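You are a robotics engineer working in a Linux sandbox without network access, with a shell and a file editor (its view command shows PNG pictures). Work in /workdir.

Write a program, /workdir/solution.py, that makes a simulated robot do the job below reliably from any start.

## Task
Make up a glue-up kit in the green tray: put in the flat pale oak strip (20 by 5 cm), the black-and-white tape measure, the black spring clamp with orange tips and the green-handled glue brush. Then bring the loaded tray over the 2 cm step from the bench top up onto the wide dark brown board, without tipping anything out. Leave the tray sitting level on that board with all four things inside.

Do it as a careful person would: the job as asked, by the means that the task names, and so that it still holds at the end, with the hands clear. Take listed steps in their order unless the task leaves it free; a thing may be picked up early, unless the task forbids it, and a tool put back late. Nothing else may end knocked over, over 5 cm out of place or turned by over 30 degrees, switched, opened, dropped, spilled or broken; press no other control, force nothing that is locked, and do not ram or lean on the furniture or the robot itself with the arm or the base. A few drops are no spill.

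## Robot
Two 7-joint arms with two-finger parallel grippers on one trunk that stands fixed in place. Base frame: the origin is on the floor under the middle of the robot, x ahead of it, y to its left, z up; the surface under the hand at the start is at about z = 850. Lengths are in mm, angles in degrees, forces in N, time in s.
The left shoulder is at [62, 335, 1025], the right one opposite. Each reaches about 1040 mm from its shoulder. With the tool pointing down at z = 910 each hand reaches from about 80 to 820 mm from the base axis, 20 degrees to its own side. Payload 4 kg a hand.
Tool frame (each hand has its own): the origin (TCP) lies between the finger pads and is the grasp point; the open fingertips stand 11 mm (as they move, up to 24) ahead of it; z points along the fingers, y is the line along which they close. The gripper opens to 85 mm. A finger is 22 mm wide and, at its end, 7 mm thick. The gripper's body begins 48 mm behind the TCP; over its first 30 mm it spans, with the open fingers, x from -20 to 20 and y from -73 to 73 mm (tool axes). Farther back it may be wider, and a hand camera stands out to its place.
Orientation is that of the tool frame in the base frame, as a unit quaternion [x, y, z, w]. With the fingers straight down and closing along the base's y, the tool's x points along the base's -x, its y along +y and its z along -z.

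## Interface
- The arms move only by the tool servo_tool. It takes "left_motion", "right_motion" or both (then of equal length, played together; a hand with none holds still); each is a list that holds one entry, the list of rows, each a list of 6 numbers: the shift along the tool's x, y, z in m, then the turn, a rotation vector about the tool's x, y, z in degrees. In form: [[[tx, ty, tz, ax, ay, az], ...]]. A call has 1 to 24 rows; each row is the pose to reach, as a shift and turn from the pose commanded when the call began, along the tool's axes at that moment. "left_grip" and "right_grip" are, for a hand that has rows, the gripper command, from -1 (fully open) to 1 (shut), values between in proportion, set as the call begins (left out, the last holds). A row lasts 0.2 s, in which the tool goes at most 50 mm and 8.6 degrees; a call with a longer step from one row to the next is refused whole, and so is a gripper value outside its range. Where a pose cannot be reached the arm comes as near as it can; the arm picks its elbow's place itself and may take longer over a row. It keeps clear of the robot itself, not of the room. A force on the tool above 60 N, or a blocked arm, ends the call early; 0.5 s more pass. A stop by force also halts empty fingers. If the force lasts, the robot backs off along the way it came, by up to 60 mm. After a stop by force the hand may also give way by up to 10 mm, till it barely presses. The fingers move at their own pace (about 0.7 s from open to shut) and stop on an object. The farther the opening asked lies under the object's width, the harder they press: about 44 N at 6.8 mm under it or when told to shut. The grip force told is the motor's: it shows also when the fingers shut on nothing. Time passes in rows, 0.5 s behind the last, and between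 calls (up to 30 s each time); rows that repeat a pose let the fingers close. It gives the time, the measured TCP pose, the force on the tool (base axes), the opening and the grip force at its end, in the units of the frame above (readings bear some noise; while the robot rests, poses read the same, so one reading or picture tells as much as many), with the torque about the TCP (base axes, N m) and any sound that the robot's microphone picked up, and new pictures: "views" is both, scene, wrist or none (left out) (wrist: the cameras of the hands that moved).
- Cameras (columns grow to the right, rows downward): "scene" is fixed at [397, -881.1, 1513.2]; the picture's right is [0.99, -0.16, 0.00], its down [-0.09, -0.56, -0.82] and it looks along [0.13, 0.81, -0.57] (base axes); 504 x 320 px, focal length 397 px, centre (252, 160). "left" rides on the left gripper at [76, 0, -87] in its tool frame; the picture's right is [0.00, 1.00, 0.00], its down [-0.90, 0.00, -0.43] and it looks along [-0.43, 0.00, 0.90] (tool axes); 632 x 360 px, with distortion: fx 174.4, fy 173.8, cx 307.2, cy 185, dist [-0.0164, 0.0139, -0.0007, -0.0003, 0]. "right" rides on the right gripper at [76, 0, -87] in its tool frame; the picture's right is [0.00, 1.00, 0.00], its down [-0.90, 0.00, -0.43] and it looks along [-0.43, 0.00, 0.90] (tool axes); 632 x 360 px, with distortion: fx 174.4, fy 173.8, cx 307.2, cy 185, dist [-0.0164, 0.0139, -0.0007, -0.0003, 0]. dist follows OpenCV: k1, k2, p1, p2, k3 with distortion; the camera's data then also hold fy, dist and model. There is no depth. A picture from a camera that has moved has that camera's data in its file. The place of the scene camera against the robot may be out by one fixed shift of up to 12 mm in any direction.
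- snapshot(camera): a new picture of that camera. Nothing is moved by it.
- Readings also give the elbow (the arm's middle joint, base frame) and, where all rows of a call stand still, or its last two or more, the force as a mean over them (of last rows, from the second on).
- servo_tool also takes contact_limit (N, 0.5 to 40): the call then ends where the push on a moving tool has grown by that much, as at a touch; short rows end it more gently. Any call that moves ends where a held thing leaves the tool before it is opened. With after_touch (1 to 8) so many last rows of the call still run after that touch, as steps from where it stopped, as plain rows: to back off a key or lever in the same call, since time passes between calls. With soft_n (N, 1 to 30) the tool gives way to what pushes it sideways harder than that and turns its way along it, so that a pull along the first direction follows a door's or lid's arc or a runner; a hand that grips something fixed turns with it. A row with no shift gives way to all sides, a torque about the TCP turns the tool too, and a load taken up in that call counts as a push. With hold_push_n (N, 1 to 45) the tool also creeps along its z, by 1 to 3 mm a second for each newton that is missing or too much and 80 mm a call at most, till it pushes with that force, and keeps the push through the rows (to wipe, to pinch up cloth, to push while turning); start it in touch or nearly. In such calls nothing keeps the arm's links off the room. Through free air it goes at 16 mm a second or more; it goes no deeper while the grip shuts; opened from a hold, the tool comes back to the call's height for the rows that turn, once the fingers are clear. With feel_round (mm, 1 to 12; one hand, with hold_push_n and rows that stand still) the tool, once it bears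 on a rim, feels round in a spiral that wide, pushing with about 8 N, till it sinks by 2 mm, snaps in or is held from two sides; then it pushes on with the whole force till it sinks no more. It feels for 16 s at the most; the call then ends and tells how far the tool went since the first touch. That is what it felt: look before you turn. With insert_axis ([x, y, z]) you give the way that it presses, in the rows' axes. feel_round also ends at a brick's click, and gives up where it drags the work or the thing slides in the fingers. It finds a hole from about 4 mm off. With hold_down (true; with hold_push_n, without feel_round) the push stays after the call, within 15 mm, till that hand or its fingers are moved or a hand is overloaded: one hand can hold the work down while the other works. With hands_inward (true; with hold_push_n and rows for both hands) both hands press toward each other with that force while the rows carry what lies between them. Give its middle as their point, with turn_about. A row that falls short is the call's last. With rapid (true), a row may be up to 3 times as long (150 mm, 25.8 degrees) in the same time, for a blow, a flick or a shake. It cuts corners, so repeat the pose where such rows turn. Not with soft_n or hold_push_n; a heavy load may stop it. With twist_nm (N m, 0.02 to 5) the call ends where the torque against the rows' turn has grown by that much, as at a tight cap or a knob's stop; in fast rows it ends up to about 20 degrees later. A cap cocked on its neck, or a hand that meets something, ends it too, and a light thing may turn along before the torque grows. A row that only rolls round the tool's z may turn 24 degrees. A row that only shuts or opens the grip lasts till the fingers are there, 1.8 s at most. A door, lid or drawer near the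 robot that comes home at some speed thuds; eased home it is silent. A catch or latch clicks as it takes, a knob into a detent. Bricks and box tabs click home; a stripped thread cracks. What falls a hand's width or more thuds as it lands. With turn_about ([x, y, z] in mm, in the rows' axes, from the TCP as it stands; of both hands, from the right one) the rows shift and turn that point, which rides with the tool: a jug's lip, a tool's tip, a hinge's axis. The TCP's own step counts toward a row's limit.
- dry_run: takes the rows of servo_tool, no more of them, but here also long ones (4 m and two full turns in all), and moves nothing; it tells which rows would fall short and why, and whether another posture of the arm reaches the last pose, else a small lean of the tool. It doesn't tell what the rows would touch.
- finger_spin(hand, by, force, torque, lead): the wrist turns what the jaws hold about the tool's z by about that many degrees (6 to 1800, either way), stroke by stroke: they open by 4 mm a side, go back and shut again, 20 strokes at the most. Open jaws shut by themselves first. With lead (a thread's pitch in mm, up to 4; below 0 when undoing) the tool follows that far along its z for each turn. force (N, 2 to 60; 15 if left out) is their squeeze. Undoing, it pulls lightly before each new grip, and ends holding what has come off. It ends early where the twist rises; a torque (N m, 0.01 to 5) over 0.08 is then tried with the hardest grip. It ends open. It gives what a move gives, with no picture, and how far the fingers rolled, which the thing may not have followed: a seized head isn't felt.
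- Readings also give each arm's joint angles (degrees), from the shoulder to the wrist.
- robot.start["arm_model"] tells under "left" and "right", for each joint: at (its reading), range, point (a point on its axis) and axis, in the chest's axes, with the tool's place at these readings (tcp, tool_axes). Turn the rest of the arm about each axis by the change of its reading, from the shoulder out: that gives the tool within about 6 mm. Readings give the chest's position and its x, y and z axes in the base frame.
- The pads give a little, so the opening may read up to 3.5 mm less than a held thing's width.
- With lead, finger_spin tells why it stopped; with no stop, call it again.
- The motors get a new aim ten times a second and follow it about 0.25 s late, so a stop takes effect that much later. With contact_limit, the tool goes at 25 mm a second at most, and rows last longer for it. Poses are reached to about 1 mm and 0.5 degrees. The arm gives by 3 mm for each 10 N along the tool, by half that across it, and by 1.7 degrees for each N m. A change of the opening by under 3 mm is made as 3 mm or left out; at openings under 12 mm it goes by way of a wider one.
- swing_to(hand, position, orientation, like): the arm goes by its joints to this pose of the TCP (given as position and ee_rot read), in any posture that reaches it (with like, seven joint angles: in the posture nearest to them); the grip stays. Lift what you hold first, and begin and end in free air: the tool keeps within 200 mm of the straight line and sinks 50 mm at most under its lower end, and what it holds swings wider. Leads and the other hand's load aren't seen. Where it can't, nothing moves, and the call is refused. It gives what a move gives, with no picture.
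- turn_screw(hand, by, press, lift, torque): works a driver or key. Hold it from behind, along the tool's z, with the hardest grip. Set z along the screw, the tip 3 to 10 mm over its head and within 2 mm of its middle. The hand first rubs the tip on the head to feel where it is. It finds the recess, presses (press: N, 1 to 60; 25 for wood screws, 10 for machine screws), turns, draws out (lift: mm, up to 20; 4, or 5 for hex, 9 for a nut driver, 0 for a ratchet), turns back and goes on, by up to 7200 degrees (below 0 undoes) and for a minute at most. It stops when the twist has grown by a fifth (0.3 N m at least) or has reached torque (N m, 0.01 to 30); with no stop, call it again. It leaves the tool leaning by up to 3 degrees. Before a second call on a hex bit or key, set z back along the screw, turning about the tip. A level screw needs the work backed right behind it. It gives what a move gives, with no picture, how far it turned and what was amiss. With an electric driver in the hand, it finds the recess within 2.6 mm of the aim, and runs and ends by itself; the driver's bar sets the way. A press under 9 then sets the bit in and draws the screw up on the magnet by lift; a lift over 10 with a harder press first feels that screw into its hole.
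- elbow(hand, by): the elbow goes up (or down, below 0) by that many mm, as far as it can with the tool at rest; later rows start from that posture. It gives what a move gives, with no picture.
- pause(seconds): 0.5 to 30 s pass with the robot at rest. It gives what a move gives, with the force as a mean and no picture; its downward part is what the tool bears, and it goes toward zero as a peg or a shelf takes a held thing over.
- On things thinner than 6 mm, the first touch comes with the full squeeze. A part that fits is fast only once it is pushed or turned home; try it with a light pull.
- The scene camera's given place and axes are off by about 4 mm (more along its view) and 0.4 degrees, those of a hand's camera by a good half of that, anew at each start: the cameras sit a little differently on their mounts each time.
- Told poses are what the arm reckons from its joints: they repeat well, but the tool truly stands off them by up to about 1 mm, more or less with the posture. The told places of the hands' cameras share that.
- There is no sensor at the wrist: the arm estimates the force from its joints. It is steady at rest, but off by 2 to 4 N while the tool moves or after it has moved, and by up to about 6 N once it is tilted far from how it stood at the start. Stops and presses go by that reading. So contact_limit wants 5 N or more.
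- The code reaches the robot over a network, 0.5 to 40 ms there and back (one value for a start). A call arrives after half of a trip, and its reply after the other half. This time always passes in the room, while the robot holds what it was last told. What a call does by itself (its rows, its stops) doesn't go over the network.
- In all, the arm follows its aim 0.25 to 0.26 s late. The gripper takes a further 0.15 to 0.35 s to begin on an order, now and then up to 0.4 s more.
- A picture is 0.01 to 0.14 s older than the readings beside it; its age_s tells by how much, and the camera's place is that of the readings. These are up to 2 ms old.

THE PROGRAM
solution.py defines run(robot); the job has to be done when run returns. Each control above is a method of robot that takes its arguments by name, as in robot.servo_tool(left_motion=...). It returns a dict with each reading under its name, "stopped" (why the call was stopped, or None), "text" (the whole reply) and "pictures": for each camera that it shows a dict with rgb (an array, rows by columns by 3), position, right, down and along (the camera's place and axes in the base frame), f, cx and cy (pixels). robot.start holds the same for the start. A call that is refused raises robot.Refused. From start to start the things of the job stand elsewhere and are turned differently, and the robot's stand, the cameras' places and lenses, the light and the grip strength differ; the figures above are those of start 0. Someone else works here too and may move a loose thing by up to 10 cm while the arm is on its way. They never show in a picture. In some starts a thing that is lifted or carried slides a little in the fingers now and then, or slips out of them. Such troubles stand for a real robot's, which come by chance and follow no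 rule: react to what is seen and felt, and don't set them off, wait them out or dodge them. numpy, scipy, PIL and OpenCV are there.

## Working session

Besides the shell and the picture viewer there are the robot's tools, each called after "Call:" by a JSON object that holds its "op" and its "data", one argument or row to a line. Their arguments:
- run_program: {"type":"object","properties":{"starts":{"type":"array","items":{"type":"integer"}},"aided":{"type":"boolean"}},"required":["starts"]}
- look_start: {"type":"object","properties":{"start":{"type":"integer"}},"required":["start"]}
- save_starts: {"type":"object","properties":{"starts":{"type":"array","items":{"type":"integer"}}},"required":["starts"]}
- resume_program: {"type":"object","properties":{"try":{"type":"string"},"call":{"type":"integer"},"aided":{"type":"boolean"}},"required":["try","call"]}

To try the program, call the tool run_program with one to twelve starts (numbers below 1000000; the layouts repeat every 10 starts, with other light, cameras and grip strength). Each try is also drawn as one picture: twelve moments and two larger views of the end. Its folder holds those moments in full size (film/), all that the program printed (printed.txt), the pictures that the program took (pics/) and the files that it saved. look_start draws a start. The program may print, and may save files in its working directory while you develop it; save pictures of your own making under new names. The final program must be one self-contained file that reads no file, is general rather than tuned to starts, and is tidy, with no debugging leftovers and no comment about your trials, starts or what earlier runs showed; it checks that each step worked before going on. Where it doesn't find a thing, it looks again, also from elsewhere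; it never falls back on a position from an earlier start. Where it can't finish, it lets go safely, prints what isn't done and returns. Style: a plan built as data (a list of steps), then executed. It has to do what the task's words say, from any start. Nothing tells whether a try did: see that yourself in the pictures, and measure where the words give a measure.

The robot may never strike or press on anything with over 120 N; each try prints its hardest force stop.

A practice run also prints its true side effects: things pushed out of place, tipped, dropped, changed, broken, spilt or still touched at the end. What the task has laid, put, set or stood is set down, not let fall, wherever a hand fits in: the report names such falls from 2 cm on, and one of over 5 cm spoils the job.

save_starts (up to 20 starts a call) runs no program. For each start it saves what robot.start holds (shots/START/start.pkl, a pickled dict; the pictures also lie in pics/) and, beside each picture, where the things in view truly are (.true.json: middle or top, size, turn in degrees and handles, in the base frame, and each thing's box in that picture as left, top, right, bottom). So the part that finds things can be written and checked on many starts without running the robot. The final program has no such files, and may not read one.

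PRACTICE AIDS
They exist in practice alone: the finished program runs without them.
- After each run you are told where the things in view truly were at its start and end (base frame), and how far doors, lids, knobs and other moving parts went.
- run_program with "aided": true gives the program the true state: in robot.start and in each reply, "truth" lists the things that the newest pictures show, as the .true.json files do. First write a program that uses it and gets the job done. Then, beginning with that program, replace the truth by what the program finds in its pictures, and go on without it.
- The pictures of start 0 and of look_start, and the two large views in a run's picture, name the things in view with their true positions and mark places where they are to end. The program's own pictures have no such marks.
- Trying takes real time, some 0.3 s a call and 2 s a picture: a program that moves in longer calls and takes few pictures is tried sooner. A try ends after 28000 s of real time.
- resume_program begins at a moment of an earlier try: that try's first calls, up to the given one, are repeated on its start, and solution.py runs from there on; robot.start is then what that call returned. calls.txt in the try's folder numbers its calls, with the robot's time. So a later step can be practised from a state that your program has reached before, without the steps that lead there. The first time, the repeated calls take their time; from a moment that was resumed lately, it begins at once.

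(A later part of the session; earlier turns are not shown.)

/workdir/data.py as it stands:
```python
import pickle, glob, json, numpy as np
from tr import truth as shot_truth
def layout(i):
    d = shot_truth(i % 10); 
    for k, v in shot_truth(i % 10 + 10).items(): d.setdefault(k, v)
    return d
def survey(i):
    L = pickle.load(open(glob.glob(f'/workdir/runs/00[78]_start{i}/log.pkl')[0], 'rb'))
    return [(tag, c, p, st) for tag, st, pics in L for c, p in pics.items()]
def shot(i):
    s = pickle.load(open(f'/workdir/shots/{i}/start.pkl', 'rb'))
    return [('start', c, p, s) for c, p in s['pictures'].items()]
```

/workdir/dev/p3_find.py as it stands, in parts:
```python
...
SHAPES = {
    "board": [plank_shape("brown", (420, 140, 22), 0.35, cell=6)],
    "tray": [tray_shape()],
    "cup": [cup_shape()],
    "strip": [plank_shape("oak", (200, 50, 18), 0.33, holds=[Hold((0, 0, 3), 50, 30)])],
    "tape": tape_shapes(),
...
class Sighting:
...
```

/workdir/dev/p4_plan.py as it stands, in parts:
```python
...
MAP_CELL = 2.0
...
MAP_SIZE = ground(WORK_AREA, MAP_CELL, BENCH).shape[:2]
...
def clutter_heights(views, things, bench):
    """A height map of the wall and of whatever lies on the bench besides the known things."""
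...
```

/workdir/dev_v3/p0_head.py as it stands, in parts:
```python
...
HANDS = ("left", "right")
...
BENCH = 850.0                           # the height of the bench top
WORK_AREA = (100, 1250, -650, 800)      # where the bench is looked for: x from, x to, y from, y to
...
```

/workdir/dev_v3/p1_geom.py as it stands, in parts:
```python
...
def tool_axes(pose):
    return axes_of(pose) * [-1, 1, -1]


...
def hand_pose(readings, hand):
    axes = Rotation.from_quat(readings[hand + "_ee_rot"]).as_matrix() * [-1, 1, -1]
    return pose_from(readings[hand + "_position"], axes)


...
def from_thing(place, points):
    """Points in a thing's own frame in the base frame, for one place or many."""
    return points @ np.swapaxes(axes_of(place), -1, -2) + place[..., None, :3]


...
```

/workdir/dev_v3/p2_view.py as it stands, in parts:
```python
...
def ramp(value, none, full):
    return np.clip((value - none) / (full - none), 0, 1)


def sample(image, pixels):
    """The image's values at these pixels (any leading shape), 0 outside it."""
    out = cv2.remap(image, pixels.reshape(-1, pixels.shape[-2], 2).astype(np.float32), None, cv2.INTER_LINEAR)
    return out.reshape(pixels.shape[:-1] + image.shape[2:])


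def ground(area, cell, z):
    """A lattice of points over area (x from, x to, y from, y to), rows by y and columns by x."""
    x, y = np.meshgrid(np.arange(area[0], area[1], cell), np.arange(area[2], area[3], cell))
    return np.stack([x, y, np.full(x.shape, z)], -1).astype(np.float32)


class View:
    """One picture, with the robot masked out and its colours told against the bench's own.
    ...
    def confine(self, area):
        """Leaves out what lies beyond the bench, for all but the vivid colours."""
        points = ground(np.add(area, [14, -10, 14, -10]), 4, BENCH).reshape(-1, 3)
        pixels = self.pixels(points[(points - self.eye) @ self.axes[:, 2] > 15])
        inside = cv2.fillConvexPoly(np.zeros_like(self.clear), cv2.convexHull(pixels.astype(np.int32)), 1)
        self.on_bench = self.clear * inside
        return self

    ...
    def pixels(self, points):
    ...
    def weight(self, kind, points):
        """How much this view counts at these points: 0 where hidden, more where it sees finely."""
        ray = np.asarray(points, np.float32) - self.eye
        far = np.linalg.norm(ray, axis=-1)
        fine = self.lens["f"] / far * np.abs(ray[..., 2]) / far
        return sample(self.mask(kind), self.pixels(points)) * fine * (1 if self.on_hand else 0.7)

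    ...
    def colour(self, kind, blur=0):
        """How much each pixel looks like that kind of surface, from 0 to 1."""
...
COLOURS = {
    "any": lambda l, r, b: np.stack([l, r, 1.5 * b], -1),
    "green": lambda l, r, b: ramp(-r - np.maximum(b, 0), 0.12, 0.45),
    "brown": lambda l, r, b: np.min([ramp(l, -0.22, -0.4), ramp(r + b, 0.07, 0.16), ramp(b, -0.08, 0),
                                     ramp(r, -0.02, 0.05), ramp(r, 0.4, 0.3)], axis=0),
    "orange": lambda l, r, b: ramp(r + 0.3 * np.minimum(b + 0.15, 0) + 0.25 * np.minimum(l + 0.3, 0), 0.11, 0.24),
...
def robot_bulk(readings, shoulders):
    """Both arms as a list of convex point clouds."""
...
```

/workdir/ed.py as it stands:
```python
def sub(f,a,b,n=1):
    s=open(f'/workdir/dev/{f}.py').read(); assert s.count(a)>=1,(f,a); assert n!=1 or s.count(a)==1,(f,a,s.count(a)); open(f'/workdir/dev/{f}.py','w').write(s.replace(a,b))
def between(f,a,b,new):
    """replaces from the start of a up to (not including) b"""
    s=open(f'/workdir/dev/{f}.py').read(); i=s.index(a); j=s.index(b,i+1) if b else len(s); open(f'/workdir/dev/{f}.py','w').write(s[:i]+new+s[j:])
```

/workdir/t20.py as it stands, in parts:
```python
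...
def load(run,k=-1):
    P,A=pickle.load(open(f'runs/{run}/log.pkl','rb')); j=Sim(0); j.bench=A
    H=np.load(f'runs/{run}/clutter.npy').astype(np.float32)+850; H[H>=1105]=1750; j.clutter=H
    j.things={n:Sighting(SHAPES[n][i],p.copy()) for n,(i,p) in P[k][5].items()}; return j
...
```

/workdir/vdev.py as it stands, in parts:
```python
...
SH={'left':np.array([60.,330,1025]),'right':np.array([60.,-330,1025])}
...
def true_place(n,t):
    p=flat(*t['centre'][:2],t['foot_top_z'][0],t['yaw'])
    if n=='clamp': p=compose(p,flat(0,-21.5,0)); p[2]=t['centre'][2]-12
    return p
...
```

```bash
cd /workdir; python3 - <<'E'
import pickle
P,A=pickle.load(open('runs/041_start268/log.pkl','rb'))
print(A,len(P))
for i,p in enumerate(P[:8]): print(i,p[0],p[1])
for k,v in P[4][4].items(): print(k,v)
E
ls v | head -80
```

```text
[ 180. 1105. -450.  600.] 55
0 2 left
1 4 left
2 7 right
3 9 right
4 11 scene
5 15 left
6 16 scene
7 23 left
oak offcut {'name': 'oak offcut', 'centre': [630.0, 192.0, 859.0], 'size': [200.0, 50.0, 18.0], 'yaw': 5.0, 'tilt': 0, 'foot_top_z': [850.0, 868.0]}
green order tray {'name': 'green order tray', 'centre': [372.0, -146.0, 875.0], 'size': [240.0, 160.0, 50.0], 'yaw': 92.0, 'tilt': 0, 'foot_top_z': [850.0, 900.0]}
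glue brush {'name': 'glue brush', 'centre': [494.0, 267.0, 856.0], 'size': [195.0, 16.0, 12.0], 'yaw': 5.0, 'tilt': 0, 'foot_top_z': [850.0, 862.0]}
spring clamp {'name': 'spring clamp', 'centre': [347.0, 159.0, 862.0], 'size': [152.0, 43.0, 23.0], 'yaw': 129.0, 'tilt': 2, 'foot_top_z': [849.0, 876.0], 'handles': [[387.0, 145.0, 861.0]]}
tape measure {'name': 'tape measure', 'centre': [605.0, -66.0, 883.0], 'size': [72.0, 32.0, 67.0], 'yaw': 56.0, 'tilt': 1, 'foot_top_z': [850.0, 917.0]}
short walnut board {'name': 'short walnut board', 'centre': [870.0, -109.0, 861.0], 'size': [420.0, 140.0, 22.0], 'yaw': 88.0, 'tilt': 0, 'foot_top_z': [850.0, 872.0]}
a.png
g.png
h.png
m.png
r0.png
r1.png
r2.png
r3.png
r4.png
r5.png
r6.png
r7.png
r8.png
r9.png
scene_a.png
scene_b.png
store.pkl
```

```bash
cd /workdir; cat > t24.py <<'E'
# clutter maps of logged runs, from their first survey
from vdev import *
import sys,glob
def first(run):
    P,A=pickle.load(open(glob.glob(f'runs/{run}/log.pkl')[0],'rb'))
    vs=[];k=0
    for k,p in enumerate(P):
        n,cam,pic,st,T,things,held,offs=p
        offs=P[min(k+2,len(P)-1)][7]
        pic=dict(pic); ax=tool_axes(hand_pose(st,cam)) if cam in HANDS else np.eye(3)
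        pic['position']=pic['position']+ax@offs.get(cam,np.zeros(3))
        vs.append(View(pic,robot_bulk(st,SH)).confine(A))
        if cam=='scene': break
    things={n:Sighting(SHAPES[n][i],p.copy()) for n,(i,p) in P[k+1][5].items()}
    return vs,things,A
def top(vs,z=860):
    G=ground(WORK_AREA,MAP_CELL,z); tot=w=0
    for v in vs:
        if not v.on_hand: continue
        ww=v.weight('x',G)[...,None]**4; tot=tot+ww*sample(v.lens['rgb'].astype(np.float32),v.pixels(G)); w=w+ww
    return (tot/(w+1e-9)).astype(np.uint8)[...,::-1].copy()
if __name__=='__main__':
    ims=[]
    for run in sys.argv[1:]:
        vs,things,A=first(run); H=clutter_heights(vs,things,A); im=top(vs)
        for lev,c in((1,(0,0,255)),(60,(255,255,255))):
            cs,_=cv2.findContours(np.uint8(H>BENCH+lev),cv2.RETR_LIST,cv2.CHAIN_APPROX_NONE); cv2.drawContours(im,cs,-1,c,1)
        ims.append(im[::-1][80:-90,30:-60]); print(run,A,[v.usable for v in vs])
    while len(ims)%3: ims.append(ims[0]*0)
    cv2.imwrite('v/m.png',np.vstack([np.hstack(ims[i:i+3]) for i in range(0,len(ims),3)]))
E
python3 t24.py 041_start260 041_start261 041_start262 041_start264 041_start265 041_start268
```

```text
041_start260 [ 170. 1090. -395.  650.] [True, True, True, True, True]
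041_start261 [ 170. 1105. -450.  600.] [True, True, True, True, True]
041_start262 [ 175. 1100. -445.  600.] [True, True, True, True, True]
041_start264 [ 230. 1145. -450.  600.] [True, True, True, True, True]
041_start265 [ 230. 1160. -450.  620.] [True, True, True, True, True]
041_start268 [ 180. 1105. -450.  600.] [True, True, True, True, True]
```

View /workdir/v/m.png

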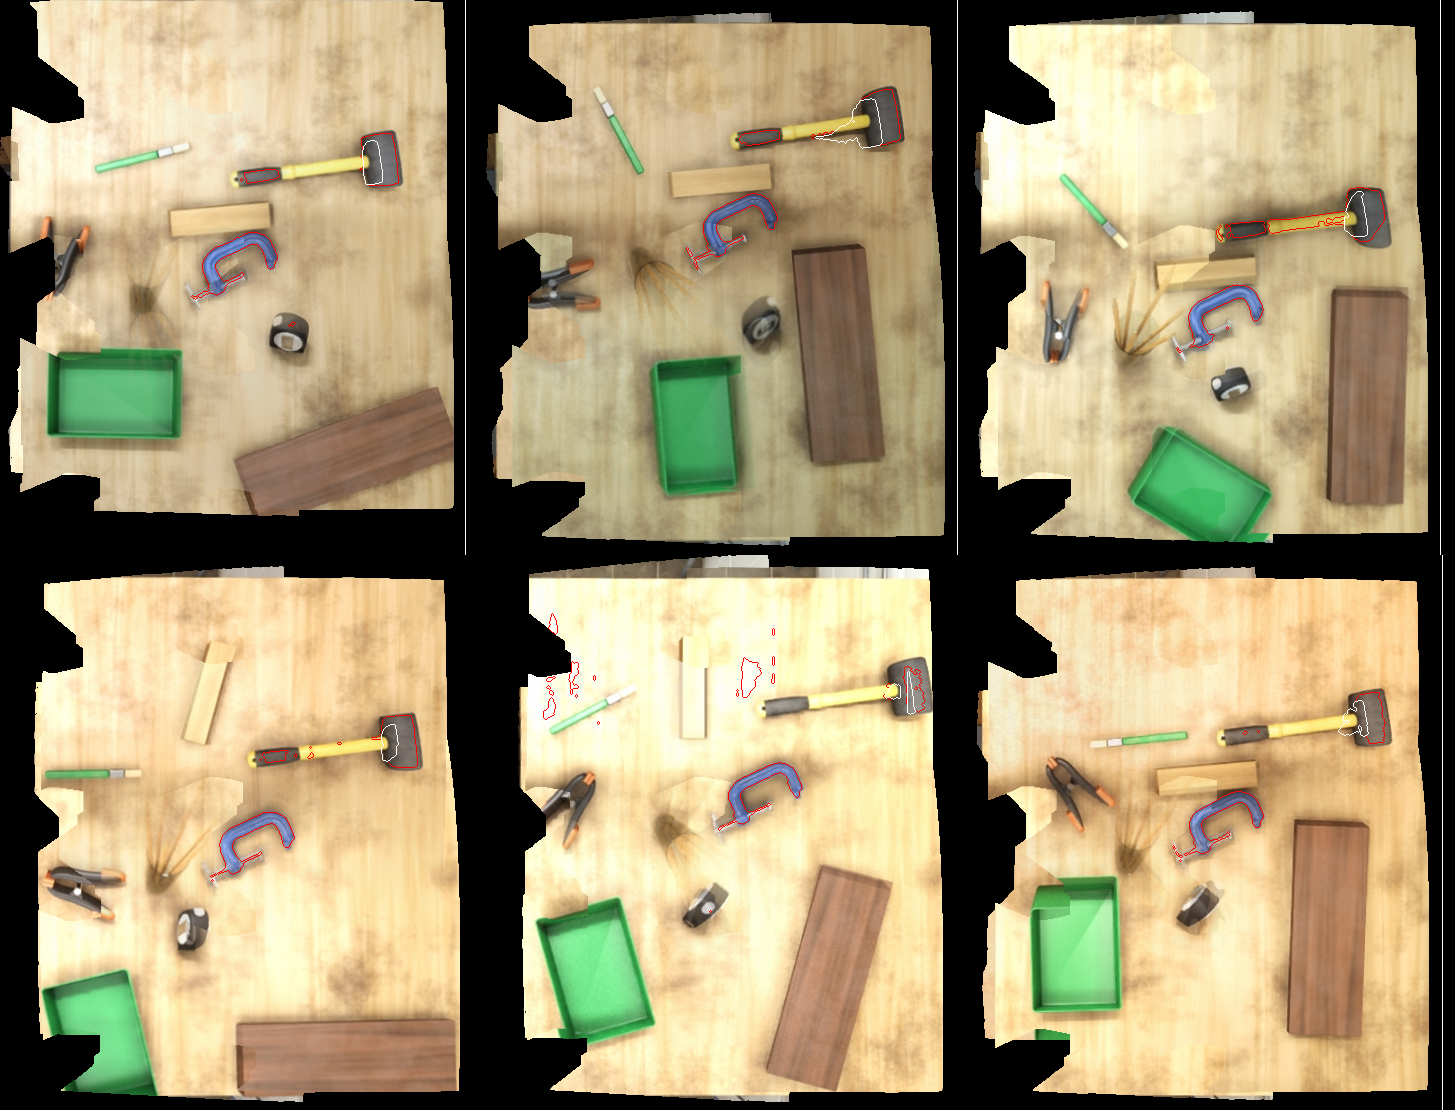

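```bash
cd /workdir; cat > t25.py <<'E'
from t24 import *
# colours of the mallet's parts per view; the mallet is placed from its dark head and the G-clamp is not needed
def px2w(c,r): # pixel in the cropped flipped top view -> world
    return np.array([100+2*(c+30), -650+2*(MAP_SIZE[0]-1-(r+80))])
M={'041_start260':((260,176),(325,167),(382,158),(236,179)),'041_start261':((758-485,137),(825-485,128),(883-485,118),(735-485,141)),'041_start262':((1246-970,230),(1310-970,223),(1368-970,217),(1221-970,234)),
   '041_start264':((276,755-555),(345,748-555),(401,741-555),(253,759-555)),'041_start265':((785-485,706-555),(850-485,696-555),(910-485,687-555),(762-485,709-555)),'041_start268':((1245-970,735-555),(1310-970,726-555),(1370-970,717-555),(1222-970,739-555))}
for run,pts in M.items():
    vs,things,A=first(run); print(run)
    for nm,p,z in zip(('grip','shaft','head','end'),pts,(868,872,885,865)):
        w=px2w(*p); out=[]
        # the top view is drawn at z=860 from the finest view: re-project
        best=max((v for v in vs if v.on_hand),key=lambda v:v.weight('x',np.float32([[[*w,860]]]))[0,0])
        ray=np.array([*w,860])-best.eye; P=best.eye+ray*(z-best.eye[2])/ray[2]
        for v in vs:
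            Q=np.float32([[P]]); 
            if v.weight('x',Q)[0,0]>0:
                r,l,b=sample(v.tone,v.pixels(Q))[0,0]; out.append(f"({l:.2f} {r-l:.2f} {b-l:.2f} w{v.weight('x',Q)[0,0]:.2f} c{sample(v.colour('clutter'),v.pixels(Q))[0,0]:.1f} {sample(v.lens['rgb'],v.pixels(Q))[0,0]})")
        print('  ',nm,P.round(),*out)
E
python3 t25.py
```

```text
041_start260
   grip [680. 286. 868.] (-0.59 -0.09 0.19 w0.28 c1.0 [122 120 119]) (-0.54 -0.09 0.23 w0.51 c1.0 [117 115 114]) (-0.75 -0.07 0.19 w0.14 c1.0 [89 85 82]) (-0.80 -0.07 0.22 w0.15 c1.0 [82 78 75]) (-0.54 -0.09 0.20 w0.13 c1.0 [125 127 126])
   shaft [806. 304. 872.] (0.19 -0.11 -0.21 w0.47 c0.0 [245 245 156]) (0.03 -0.00 -0.50 w0.14 c1.0 [203 181  83]) (0.07 -0.02 -0.30 w0.13 c0.4 [248 232 140])
   head [907. 321. 885.] (-0.49 -0.11 0.26 w0.37 c1.0 [121 122 124]) (-0.56 -0.10 0.25 w0.13 c1.0 [117 118 125])
   end [633. 280. 865.] (0.13 -0.10 0.00 w0.32 c0.0 [254 253 209]) (-1.35 0.09 -0.33 w0.49 c0.7 [44 31  9]) (0.14 -0.11 -0.04 w0.15 c0.0 [214 214 163]) (0.13 -0.06 -0.25 w0.15 c0.0 [212 201 118]) (0.06 -0.06 -0.00 w0.13 c0.0 [245 243 204])
041_start261
   grip [706. 363. 868.] (-0.63 -0.09 0.22 w0.25 c1.0 [97 93 86]) (-0.44 -0.12 0.27 w0.49 c1.0 [104 101  96]) (-0.69 -0.09 0.22 w0.26 c1.0 [104  99  92])
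   shaft [835. 379. 872.] (0.22 -0.04 -0.37 w0.42 c0.0 [223 200  99])
   head [937. 395. 885.] (-0.52 -0.11 0.28 w0.32 c1.0 [98 94 91])
   end [660. 355. 865.] (0.20 -0.09 -0.19 w0.29 c0.0 [229 220 135]) (-0.04 -0.09 -0.11 w0.49 c0.1 [167 158 105]) (0.13 -0.08 -0.14 w0.25 c0.0 [251 241 155])
041_start262
   grip [712. 181. 868.] (-0.62 -0.10 0.20 w0.25 c1.0 [122 125 120]) (-1.03 -0.09 0.23 w0.45 c1.0 [67 67 64]) (-0.77 -0.09 0.22 w0.17 c1.0 [94 94 91]) (-0.72 -0.09 0.23 w0.21 c1.0 [94 95 91]) (-1.18 -0.09 0.23 w0.11 c1.0 [52 51 48])
   shaft [835. 196. 872.] (-0.00 -0.01 -0.55 w0.41 c1.0 [211 194  85]) (-0.01 0.02 -0.63 w0.19 c1.0 [221 199  79]) (-0.20 0.06 -0.73 w0.11 c1.0 [168 140  43])
   head [937. 211. 885.] (-0.74 -0.12 0.25 w0.33 c1.0 [88 90 89]) (-0.59 -0.12 0.27 w0.16 c1.0 [106 110 109]) (-0.64 -0.12 0.27 w0.10 c1.0 [92 93 92])
   end [662. 172. 865.] (0.08 -0.07 -0.16 w0.28 c0.1 [255 255 171]) (-0.63 0.04 -0.58 w0.44 c1.0 [109  95  36]) (0.18 -0.06 -0.29 w0.19 c0.0 [255 250 144]) (0.16 -0.03 -0.31 w0.21 c0.0 [251 238 130]) (0.01 0.01 -0.50 w0.11 c0.8 [209 185  82])
041_start264
   grip [712. 239. 868.] (-0.58 -0.09 0.21 w0.26 c1.0 [127 118 109]) (-0.69 -0.08 0.22 w0.50 c1.0 [112 103  93]) (-0.70 0.02 0.20 w0.15 c0.3 [128 118 111]) (-0.58 -0.02 0.23 w0.18 c1.0 [139 130 124]) (-0.51 0.00 0.17 w0.11 c0.3 [153 149 143])
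   shaft [845. 254. 872.] (0.15 -0.11 -0.30 w0.43 c0.0 [255 241 130]) (-0.04 0.03 -0.65 w0.16 c1.0 [253 224  86]) (0.02 -0.02 -0.10 w0.11 c0.0 [255 255 187])
   head [943. 268. 885.] (-0.56 -0.09 0.25 w0.34 c1.0 [126 118 111]) (-0.52 -0.06 0.25 w0.14 c1.0 [142 138 135]) (-0.56 -0.03 0.23 w0.11 c1.0 [140 141 141])
   end [666. 231. 865.] (0.17 -0.15 -0.03 w0.29 c0.0 [255 253 187]) (-0.75 0.04 -0.51 w0.49 c0.6 [107  84  33]) (0.05 -0.05 0.02 w0.16 c0.0 [255 255 199]) (-0.04 -0.06 -0.03 w0.18 c0.0 [237 232 170]) (-0.07 -0.01 0.04 w0.11 c0.0 [239 238 201])
041_start265
   grip [758. 335. 868.] (-0.48 0.01 0.22 w0.49 c0.6 [158 153 146]) (-0.80 -0.03 0.17 w0.09 c0.5 [109 102  91]) (-1.59 0.05 0.15 w0.08 c0.1 [45 38 32])
   shaft [883. 354. 872.] (0.03 -0.02 -0.02 w0.38 c0.0 [255 255 190]) (-0.34 0.09 -0.58 w0.08 c1.0 [186 150  58])
   head [987. 369. 885.] (-0.51 0.00 0.22 w0.29 c0.7 [152 148 141]) (-0.75 -0.08 0.23 w0.07 c1.0 [104 101  95])
   end [714. 330. 865.] (0.02 -0.02 0.18 w0.25 c0.4 [255 255 241]) (-0.48 0.04 0.02 w0.50 c0.0 [155 145 109]) (0.07 -0.07 -0.05 w0.12 c0.0 [253 254 186]) (0.09 -0.09 -0.15 w0.14 c0.0 [252 251 160]) (-0.09 0.03 -0.52 w0.08 c1.0 [224 194  80])
041_start268
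   grip [710. 278. 868.] (-0.55 -0.04 0.14 w0.26 c0.3 [133 117 101]) (-0.53 -0.07 0.19 w0.50 c1.0 [135 119 103]) (-0.62 0.02 0.17 w0.14 c0.0 [137 123 107]) (-0.64 -0.04 0.20 w0.16 c0.8 [126 112  98]) (-0.60 -0.06 0.24 w0.15 c1.0 [117 105  95])
   shaft [835. 296. 872.] (0.15 -0.12 -0.23 w0.43 c0.0 [255 239 136]) (0.10 -0.08 -0.35 w0.14 c0.2 [255 239 120]) (0.17 -0.05 -0.36 w0.14 c0.0 [253 227 110])
   head [941. 313. 885.] (-0.50 -0.08 0.19 w0.34 c1.0 [137 122 106]) (-0.69 -0.06 0.23 w0.13 c1.0 [103  93  82])
   end [664. 270. 865.] (0.16 -0.13 0.04 w0.29 c0.0 [250 242 189]) (-0.73 0.01 -0.37 w0.49 c0.5 [105  84  34]) (0.09 -0.09 0.09 w0.15 c0.3 [255 255 206]) (0.16 -0.14 -0.09 w0.16 c0.0 [255 253 164]) (0.21 -0.10 -0.19 w0.15 c0.0 [254 240 142])
```

```bash
cd /workdir; cat > t26.py <<'E'
from t24 import *
import matplotlib; matplotlib.use('Agg'); import matplotlib.pyplot as plt
runs=['041_start260','041_start261','041_start262','041_start264','041_start265','041_start268']
M={'041_start260':((680,286),(907,321)),'041_start261':((706,363),(937,395)),'041_start262':((712,181),(937,211)),'041_start264':((712,239),(943,268)),'041_start265':((758,335),(987,369)),'041_start268':((710,278),(941,313))}
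fig,ax=plt.subplots(2,6,figsize=(18,7))
rng=np.random.default_rng(0)
for i,run in enumerate(runs):
    vs,things,A=first(run); g,h=map(np.array,M[run]); d=(h-g)/np.linalg.norm(h-g); n=np.array([-d[1],d[0]])
    def along(a,b,w,z): u=rng.uniform(a,b,300); v=rng.uniform(-w,w,300); return np.c_[g+u[:,None]*d+v[:,None]*n,np.full(300,z)]
    S={'bench':(np.c_[rng.uniform(A[0]+50,A[1]-30,6000),rng.uniform(A[2]+40,A[3]-40,6000),np.full(6000,850)],'0.6'),
       'strip':(from_thing(things['strip'].place,np.c_[rng.uniform(-95,95,300),rng.uniform(-22,22,300),np.full(300,18)]),'g'),
       'board':(from_thing(things['board'].place,np.c_[rng.uniform(-200,200,300),rng.uniform(-65,65,300),np.full(300,22)]),'r'),
       'shaft':(along(60,180,9,872),'y'),'grip':(along(-30,35,10,868),'k')}
    for k,(Q,c) in S.items():
        for v in vs:
            if not v.on_hand: continue
            w=v.weight('x',np.float32(Q[None]))[0]; t=sample(v.tone,v.pixels(np.float32(Q[None])))[0][w>0.22]
            r,l,b=t.T; ax[0,i].plot(l,b-l,'.',color=c,ms=1.5); ax[1,i].plot(l,r-l,'.',color=c,ms=1.5)
    for a in ax[:,i]: a.set_xlim(-1.3,.4); a.grid()
    ax[0,i].set_ylim(-.8,.5); ax[1,i].set_ylim(-.3,.4)
plt.tight_layout(); plt.savefig('v/m.png',dpi=85)
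E
python3 t26.py
```

```text
Traceback (most recent call last):
  File "/workdir/t26.py", line 2, in <module>
    import matplotlib; matplotlib.use('Agg'); import matplotlib.pyplot as plt
    ^^^^^^^^^^^^^^^^^
ModuleNotFoundError: No module named 'matplotlib'
```

View /workdir/v/m.png

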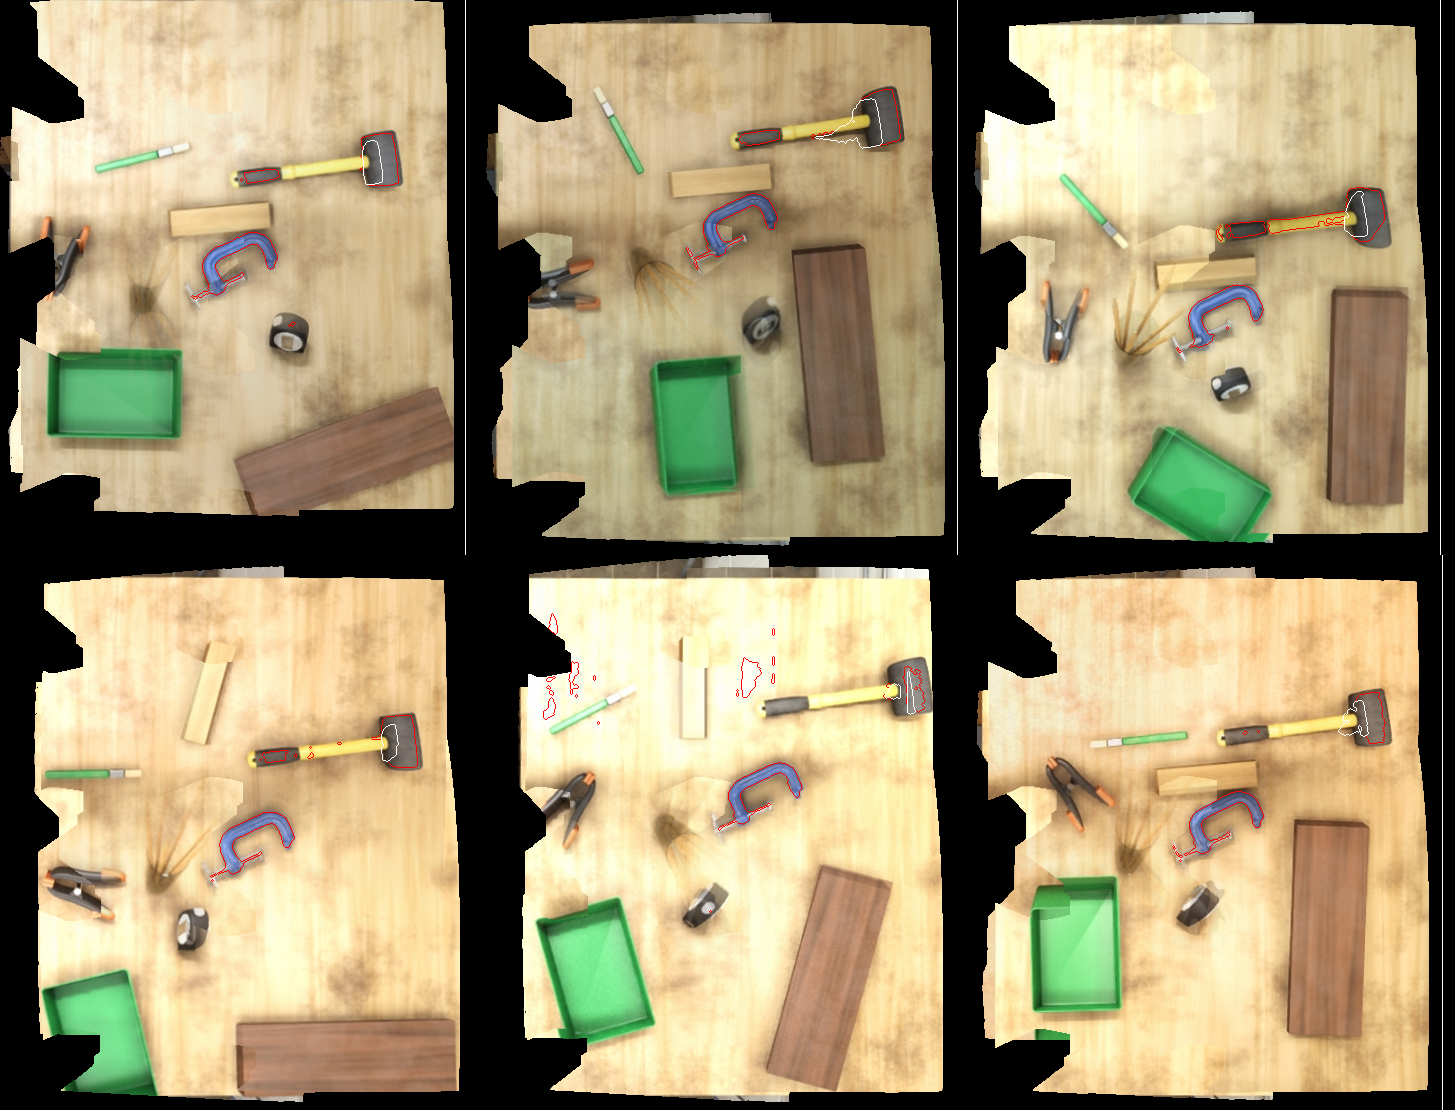

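```bash
cd /workdir; python3 - <<'E'
s=open('t26.py').read()
s=s.replace("import matplotlib; matplotlib.use('Agg'); import matplotlib.pyplot as plt\n","")
s=s.replace("fig,ax=plt.subplots(2,6,figsize=(18,7))","IM=np.full((6,2,260,250,3),255,np.uint8)\nCOL={'0.6':(150,150,150),'g':(0,170,0),'r':(0,0,220),'y':(0,200,230),'k':(0,0,0)}\ndef plot(im,x,y,c,yl):\n    X=((x+1.3)/1.7*250).astype(int); Y=((yl[1]-y)/(yl[1]-yl[0])*260).astype(int); ok=(X>=0)&(X<250)&(Y>=0)&(Y<260); im[Y[ok],X[ok]]=COL[c]")
s=s.replace("ax[0,i].plot(l,b-l,'.',color=c,ms=1.5); ax[1,i].plot(l,r-l,'.',color=c,ms=1.5)","plot(IM[i,0],l,b-l,c,(-.8,.5)); plot(IM[i,1],l,r-l,c,(-.3,.35))")
s=s[:s.index("    for a in ax[:,i]")]+'''    for k,yl in enumerate(((-.8,.5),(-.3,.35))):
        for x in np.arange(-1.2,.41,.2): plot(IM[i,k],np.full(60,x),np.linspace(*yl,60),'k' if abs(x)<.01 else '0.6',yl)
        for y in np.arange(-.8,.5,.2/(1+k)): plot(IM[i,k],np.linspace(-1.3,.4,60),np.full(60,y),'k' if abs(y)<.01 else '0.6',yl)
cv2.imwrite('v/m.png',np.vstack([np.hstack(IM[:,k]) for k in (0,1)]))
'''
open('t26.py','w').write(s)
E
python3 t26.py
```

```text
Traceback (most recent call last):
  File "/workdir/t26.py", line 13, in <module>
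    'strip':(from_thing(things['strip'].place,np.c_[rng.uniform(-95,95,300),rng.uniform(-22,22,300),np.full(300,18)]),'g'),
                        ~~~~~~^^^^^^^^^
KeyError: 'strip'
```

View /workdir/v/m.png

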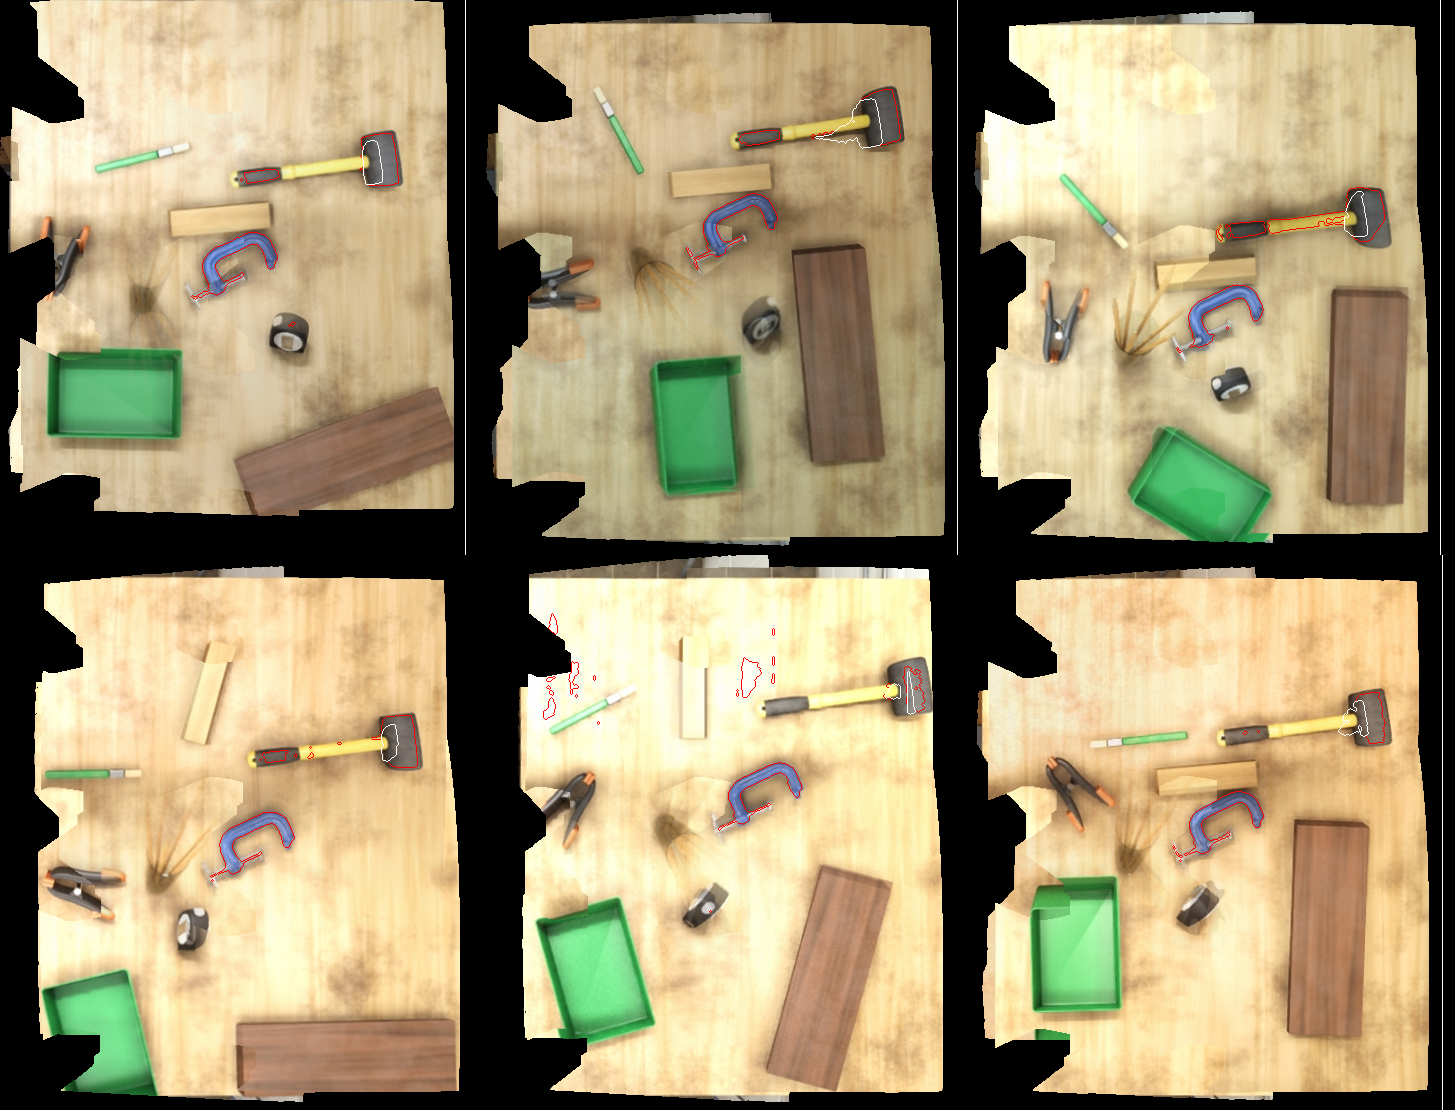

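```bash
cd /workdir; python3 - <<'E'
s=open('t24.py').read()
s=s.replace("    return vs,things,A","    for n,N in NAMES.items():\n        if n not in things and N in P[k][4]: things[n]=Sighting(SHAPES[n][0],true_place(n,P[k][4][N]))\n    return vs,things,A")
open('t24.py','w').write(s)
E
python3 t26.py && echo ok
```

```text
ok
```

View /workdir/v/m.png

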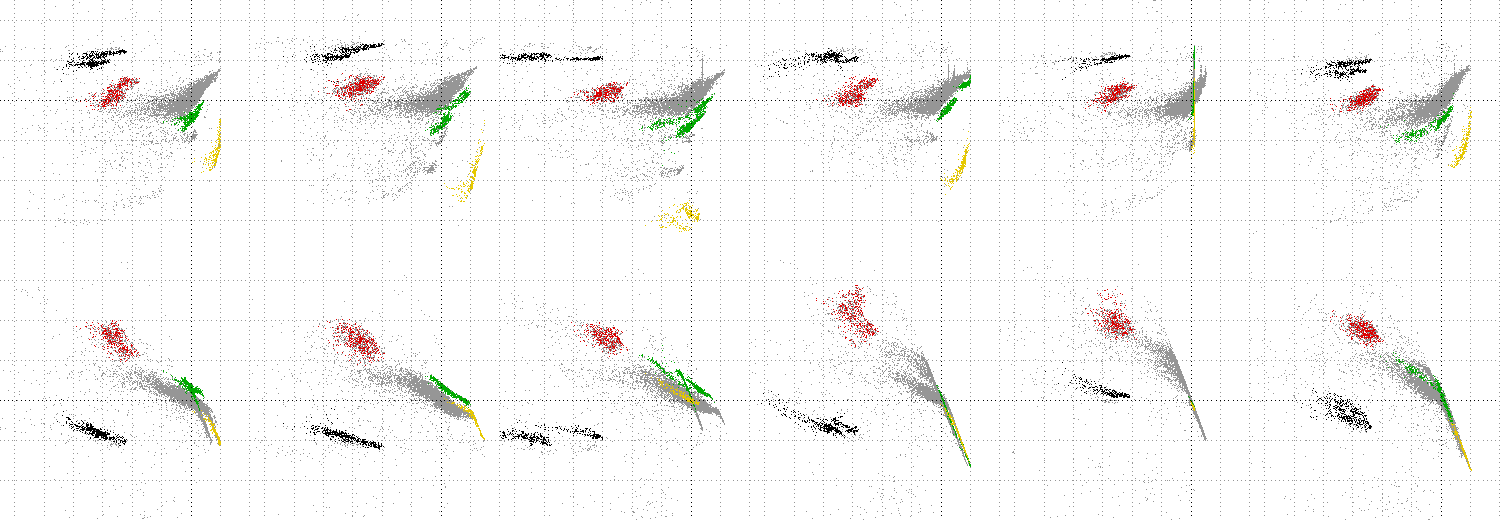

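```bash
cd /workdir; grep -n '"wood"' dev/p*.py; rm -rf dev_v4; cp -r dev dev_v4; python3 - <<'E'
from ed import *
between('p2_view','    "wood": lambda','}\n\n\ndef robot_bulk','''    "wood": lambda l, r, b: np.min([ramp(b + 0.8 * r - np.maximum(l, 0), -0.38, -0.25), ramp(r, -0.25, -0.15),
                                    np.maximum(ramp(b - r - 0.25 * l, 0.27, 0.18), ramp(l, -0.08, 0)),
                                    ramp(l, -1.5, -1.1)], axis=0),
    "clutter": lambda l, r, b: 1 - np.maximum(COLOURS["wood"](l, r, b), COLOURS["green"](l, r, b)),
''')
E
python3 t24.py 041_start260 041_start261 041_start262 041_start264 041_start265 041_start268 && echo ok
```

```text
dev/p2_view.py:123:    "wood": lambda l, r, b: np.min([ramp(b - r, 0.25, 0.15), ramp(b + 0.8 * r, -0.38, -0.25), ramp(r, -0.25, -0.15),
dev/p2_view.py:125:    "clutter": lambda l, r, b: 1 - np.max([COLOURS[kind](l, r, b) for kind in ("wood", "green", "brown")]
041_start260 [ 170. 1090. -395.  650.] [True, True, True, True, True]
041_start261 [ 170. 1105. -450.  600.] [True, True, True, True, True]
041_start262 [ 175. 1100. -445.  600.] [True, True, True, True, True]
041_start264 [ 230. 1145. -450.  600.] [True, True, True, True, True]
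041_start265 [ 230. 1160. -450.  620.] [True, True, True, True, True]
041_start268 [ 180. 1105. -450.  600.] [True, True, True, True, True]
ok
```

View /workdir/v/m.png

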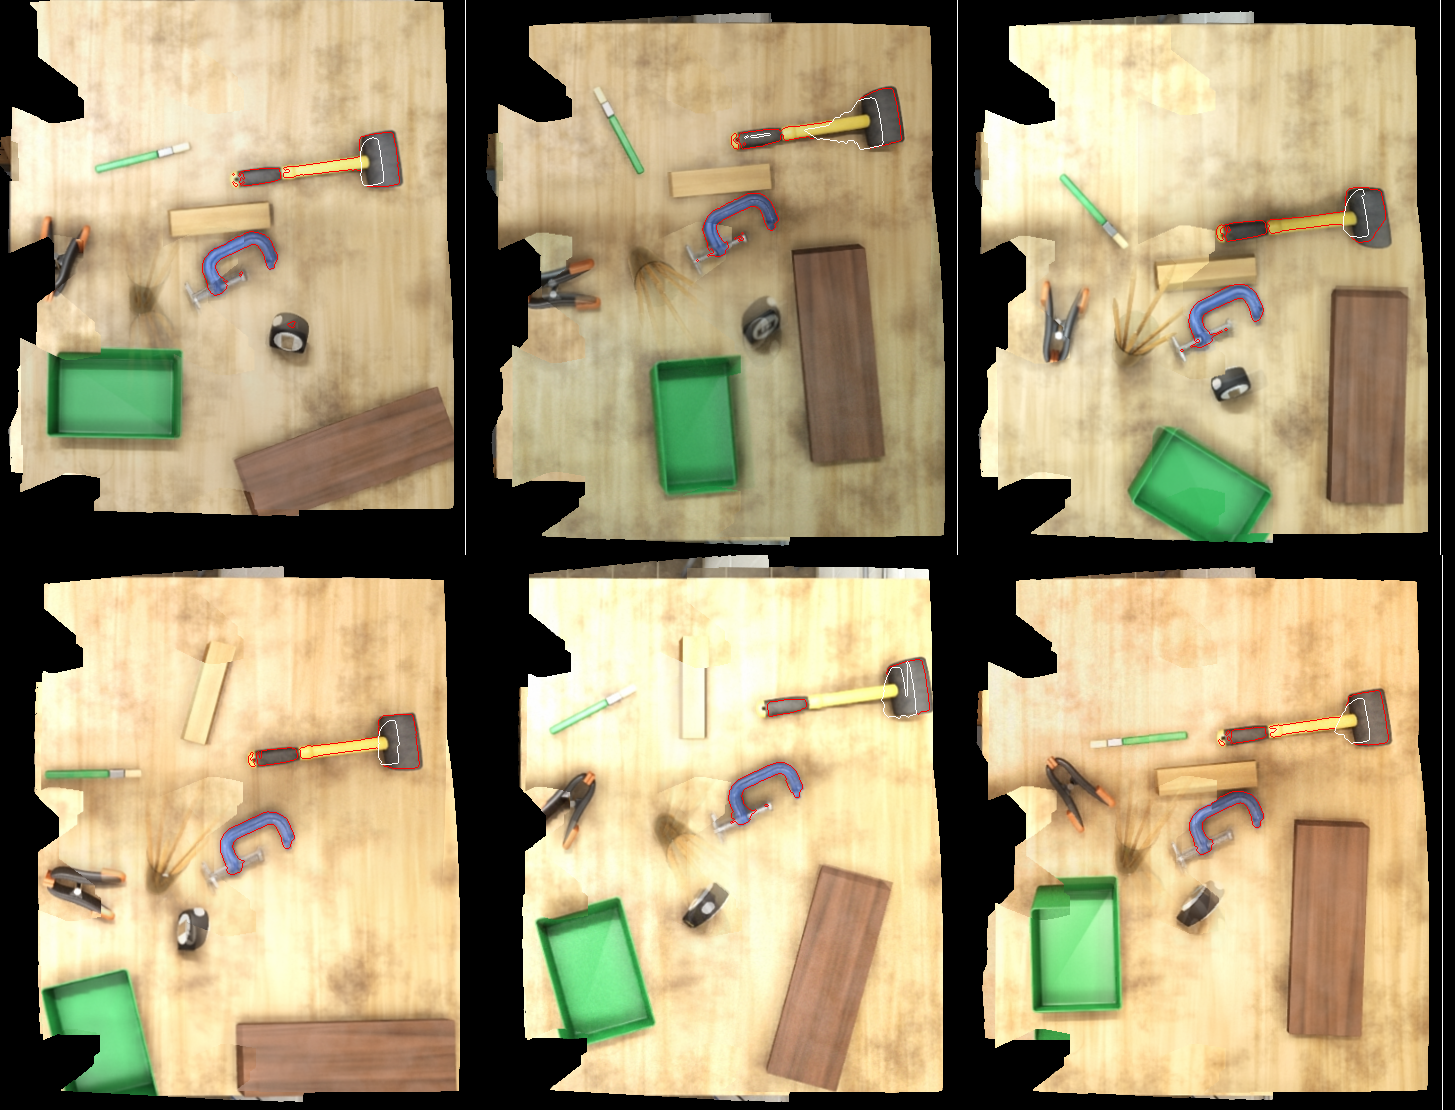

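```bash
cd /workdir; python3 - <<'E'
from ed import *
sub('p2_view','np.maximum(ramp(b - r - 0.25 * l, 0.27, 0.18), ramp(l, -0.08, 0)),','np.maximum(ramp(b - r - 0.25 * l, 0.25, 0.16), ramp(l, 0, 0.025)),')
s=open('t24.py').read()
s=s.replace("ims.append(im[::-1][80:-90,30:-60])","ims.append(cv2.resize(im[::-1][130:-110,30:-60],None,fx=.8,fy=.8,interpolation=cv2.INTER_AREA))").replace("%3","%4").replace("i+3","i+4").replace("len(ims),3","len(ims),4")
open('t24.py','w').write(s)
E
python3 t24.py 041_start264 041_start265 041_start268 041_start263 041_start266 041_start269 041_start274 041_start277 040_start250 040_start251 040_start252 040_start255 | grep False; echo ok
```

```text
ok
```

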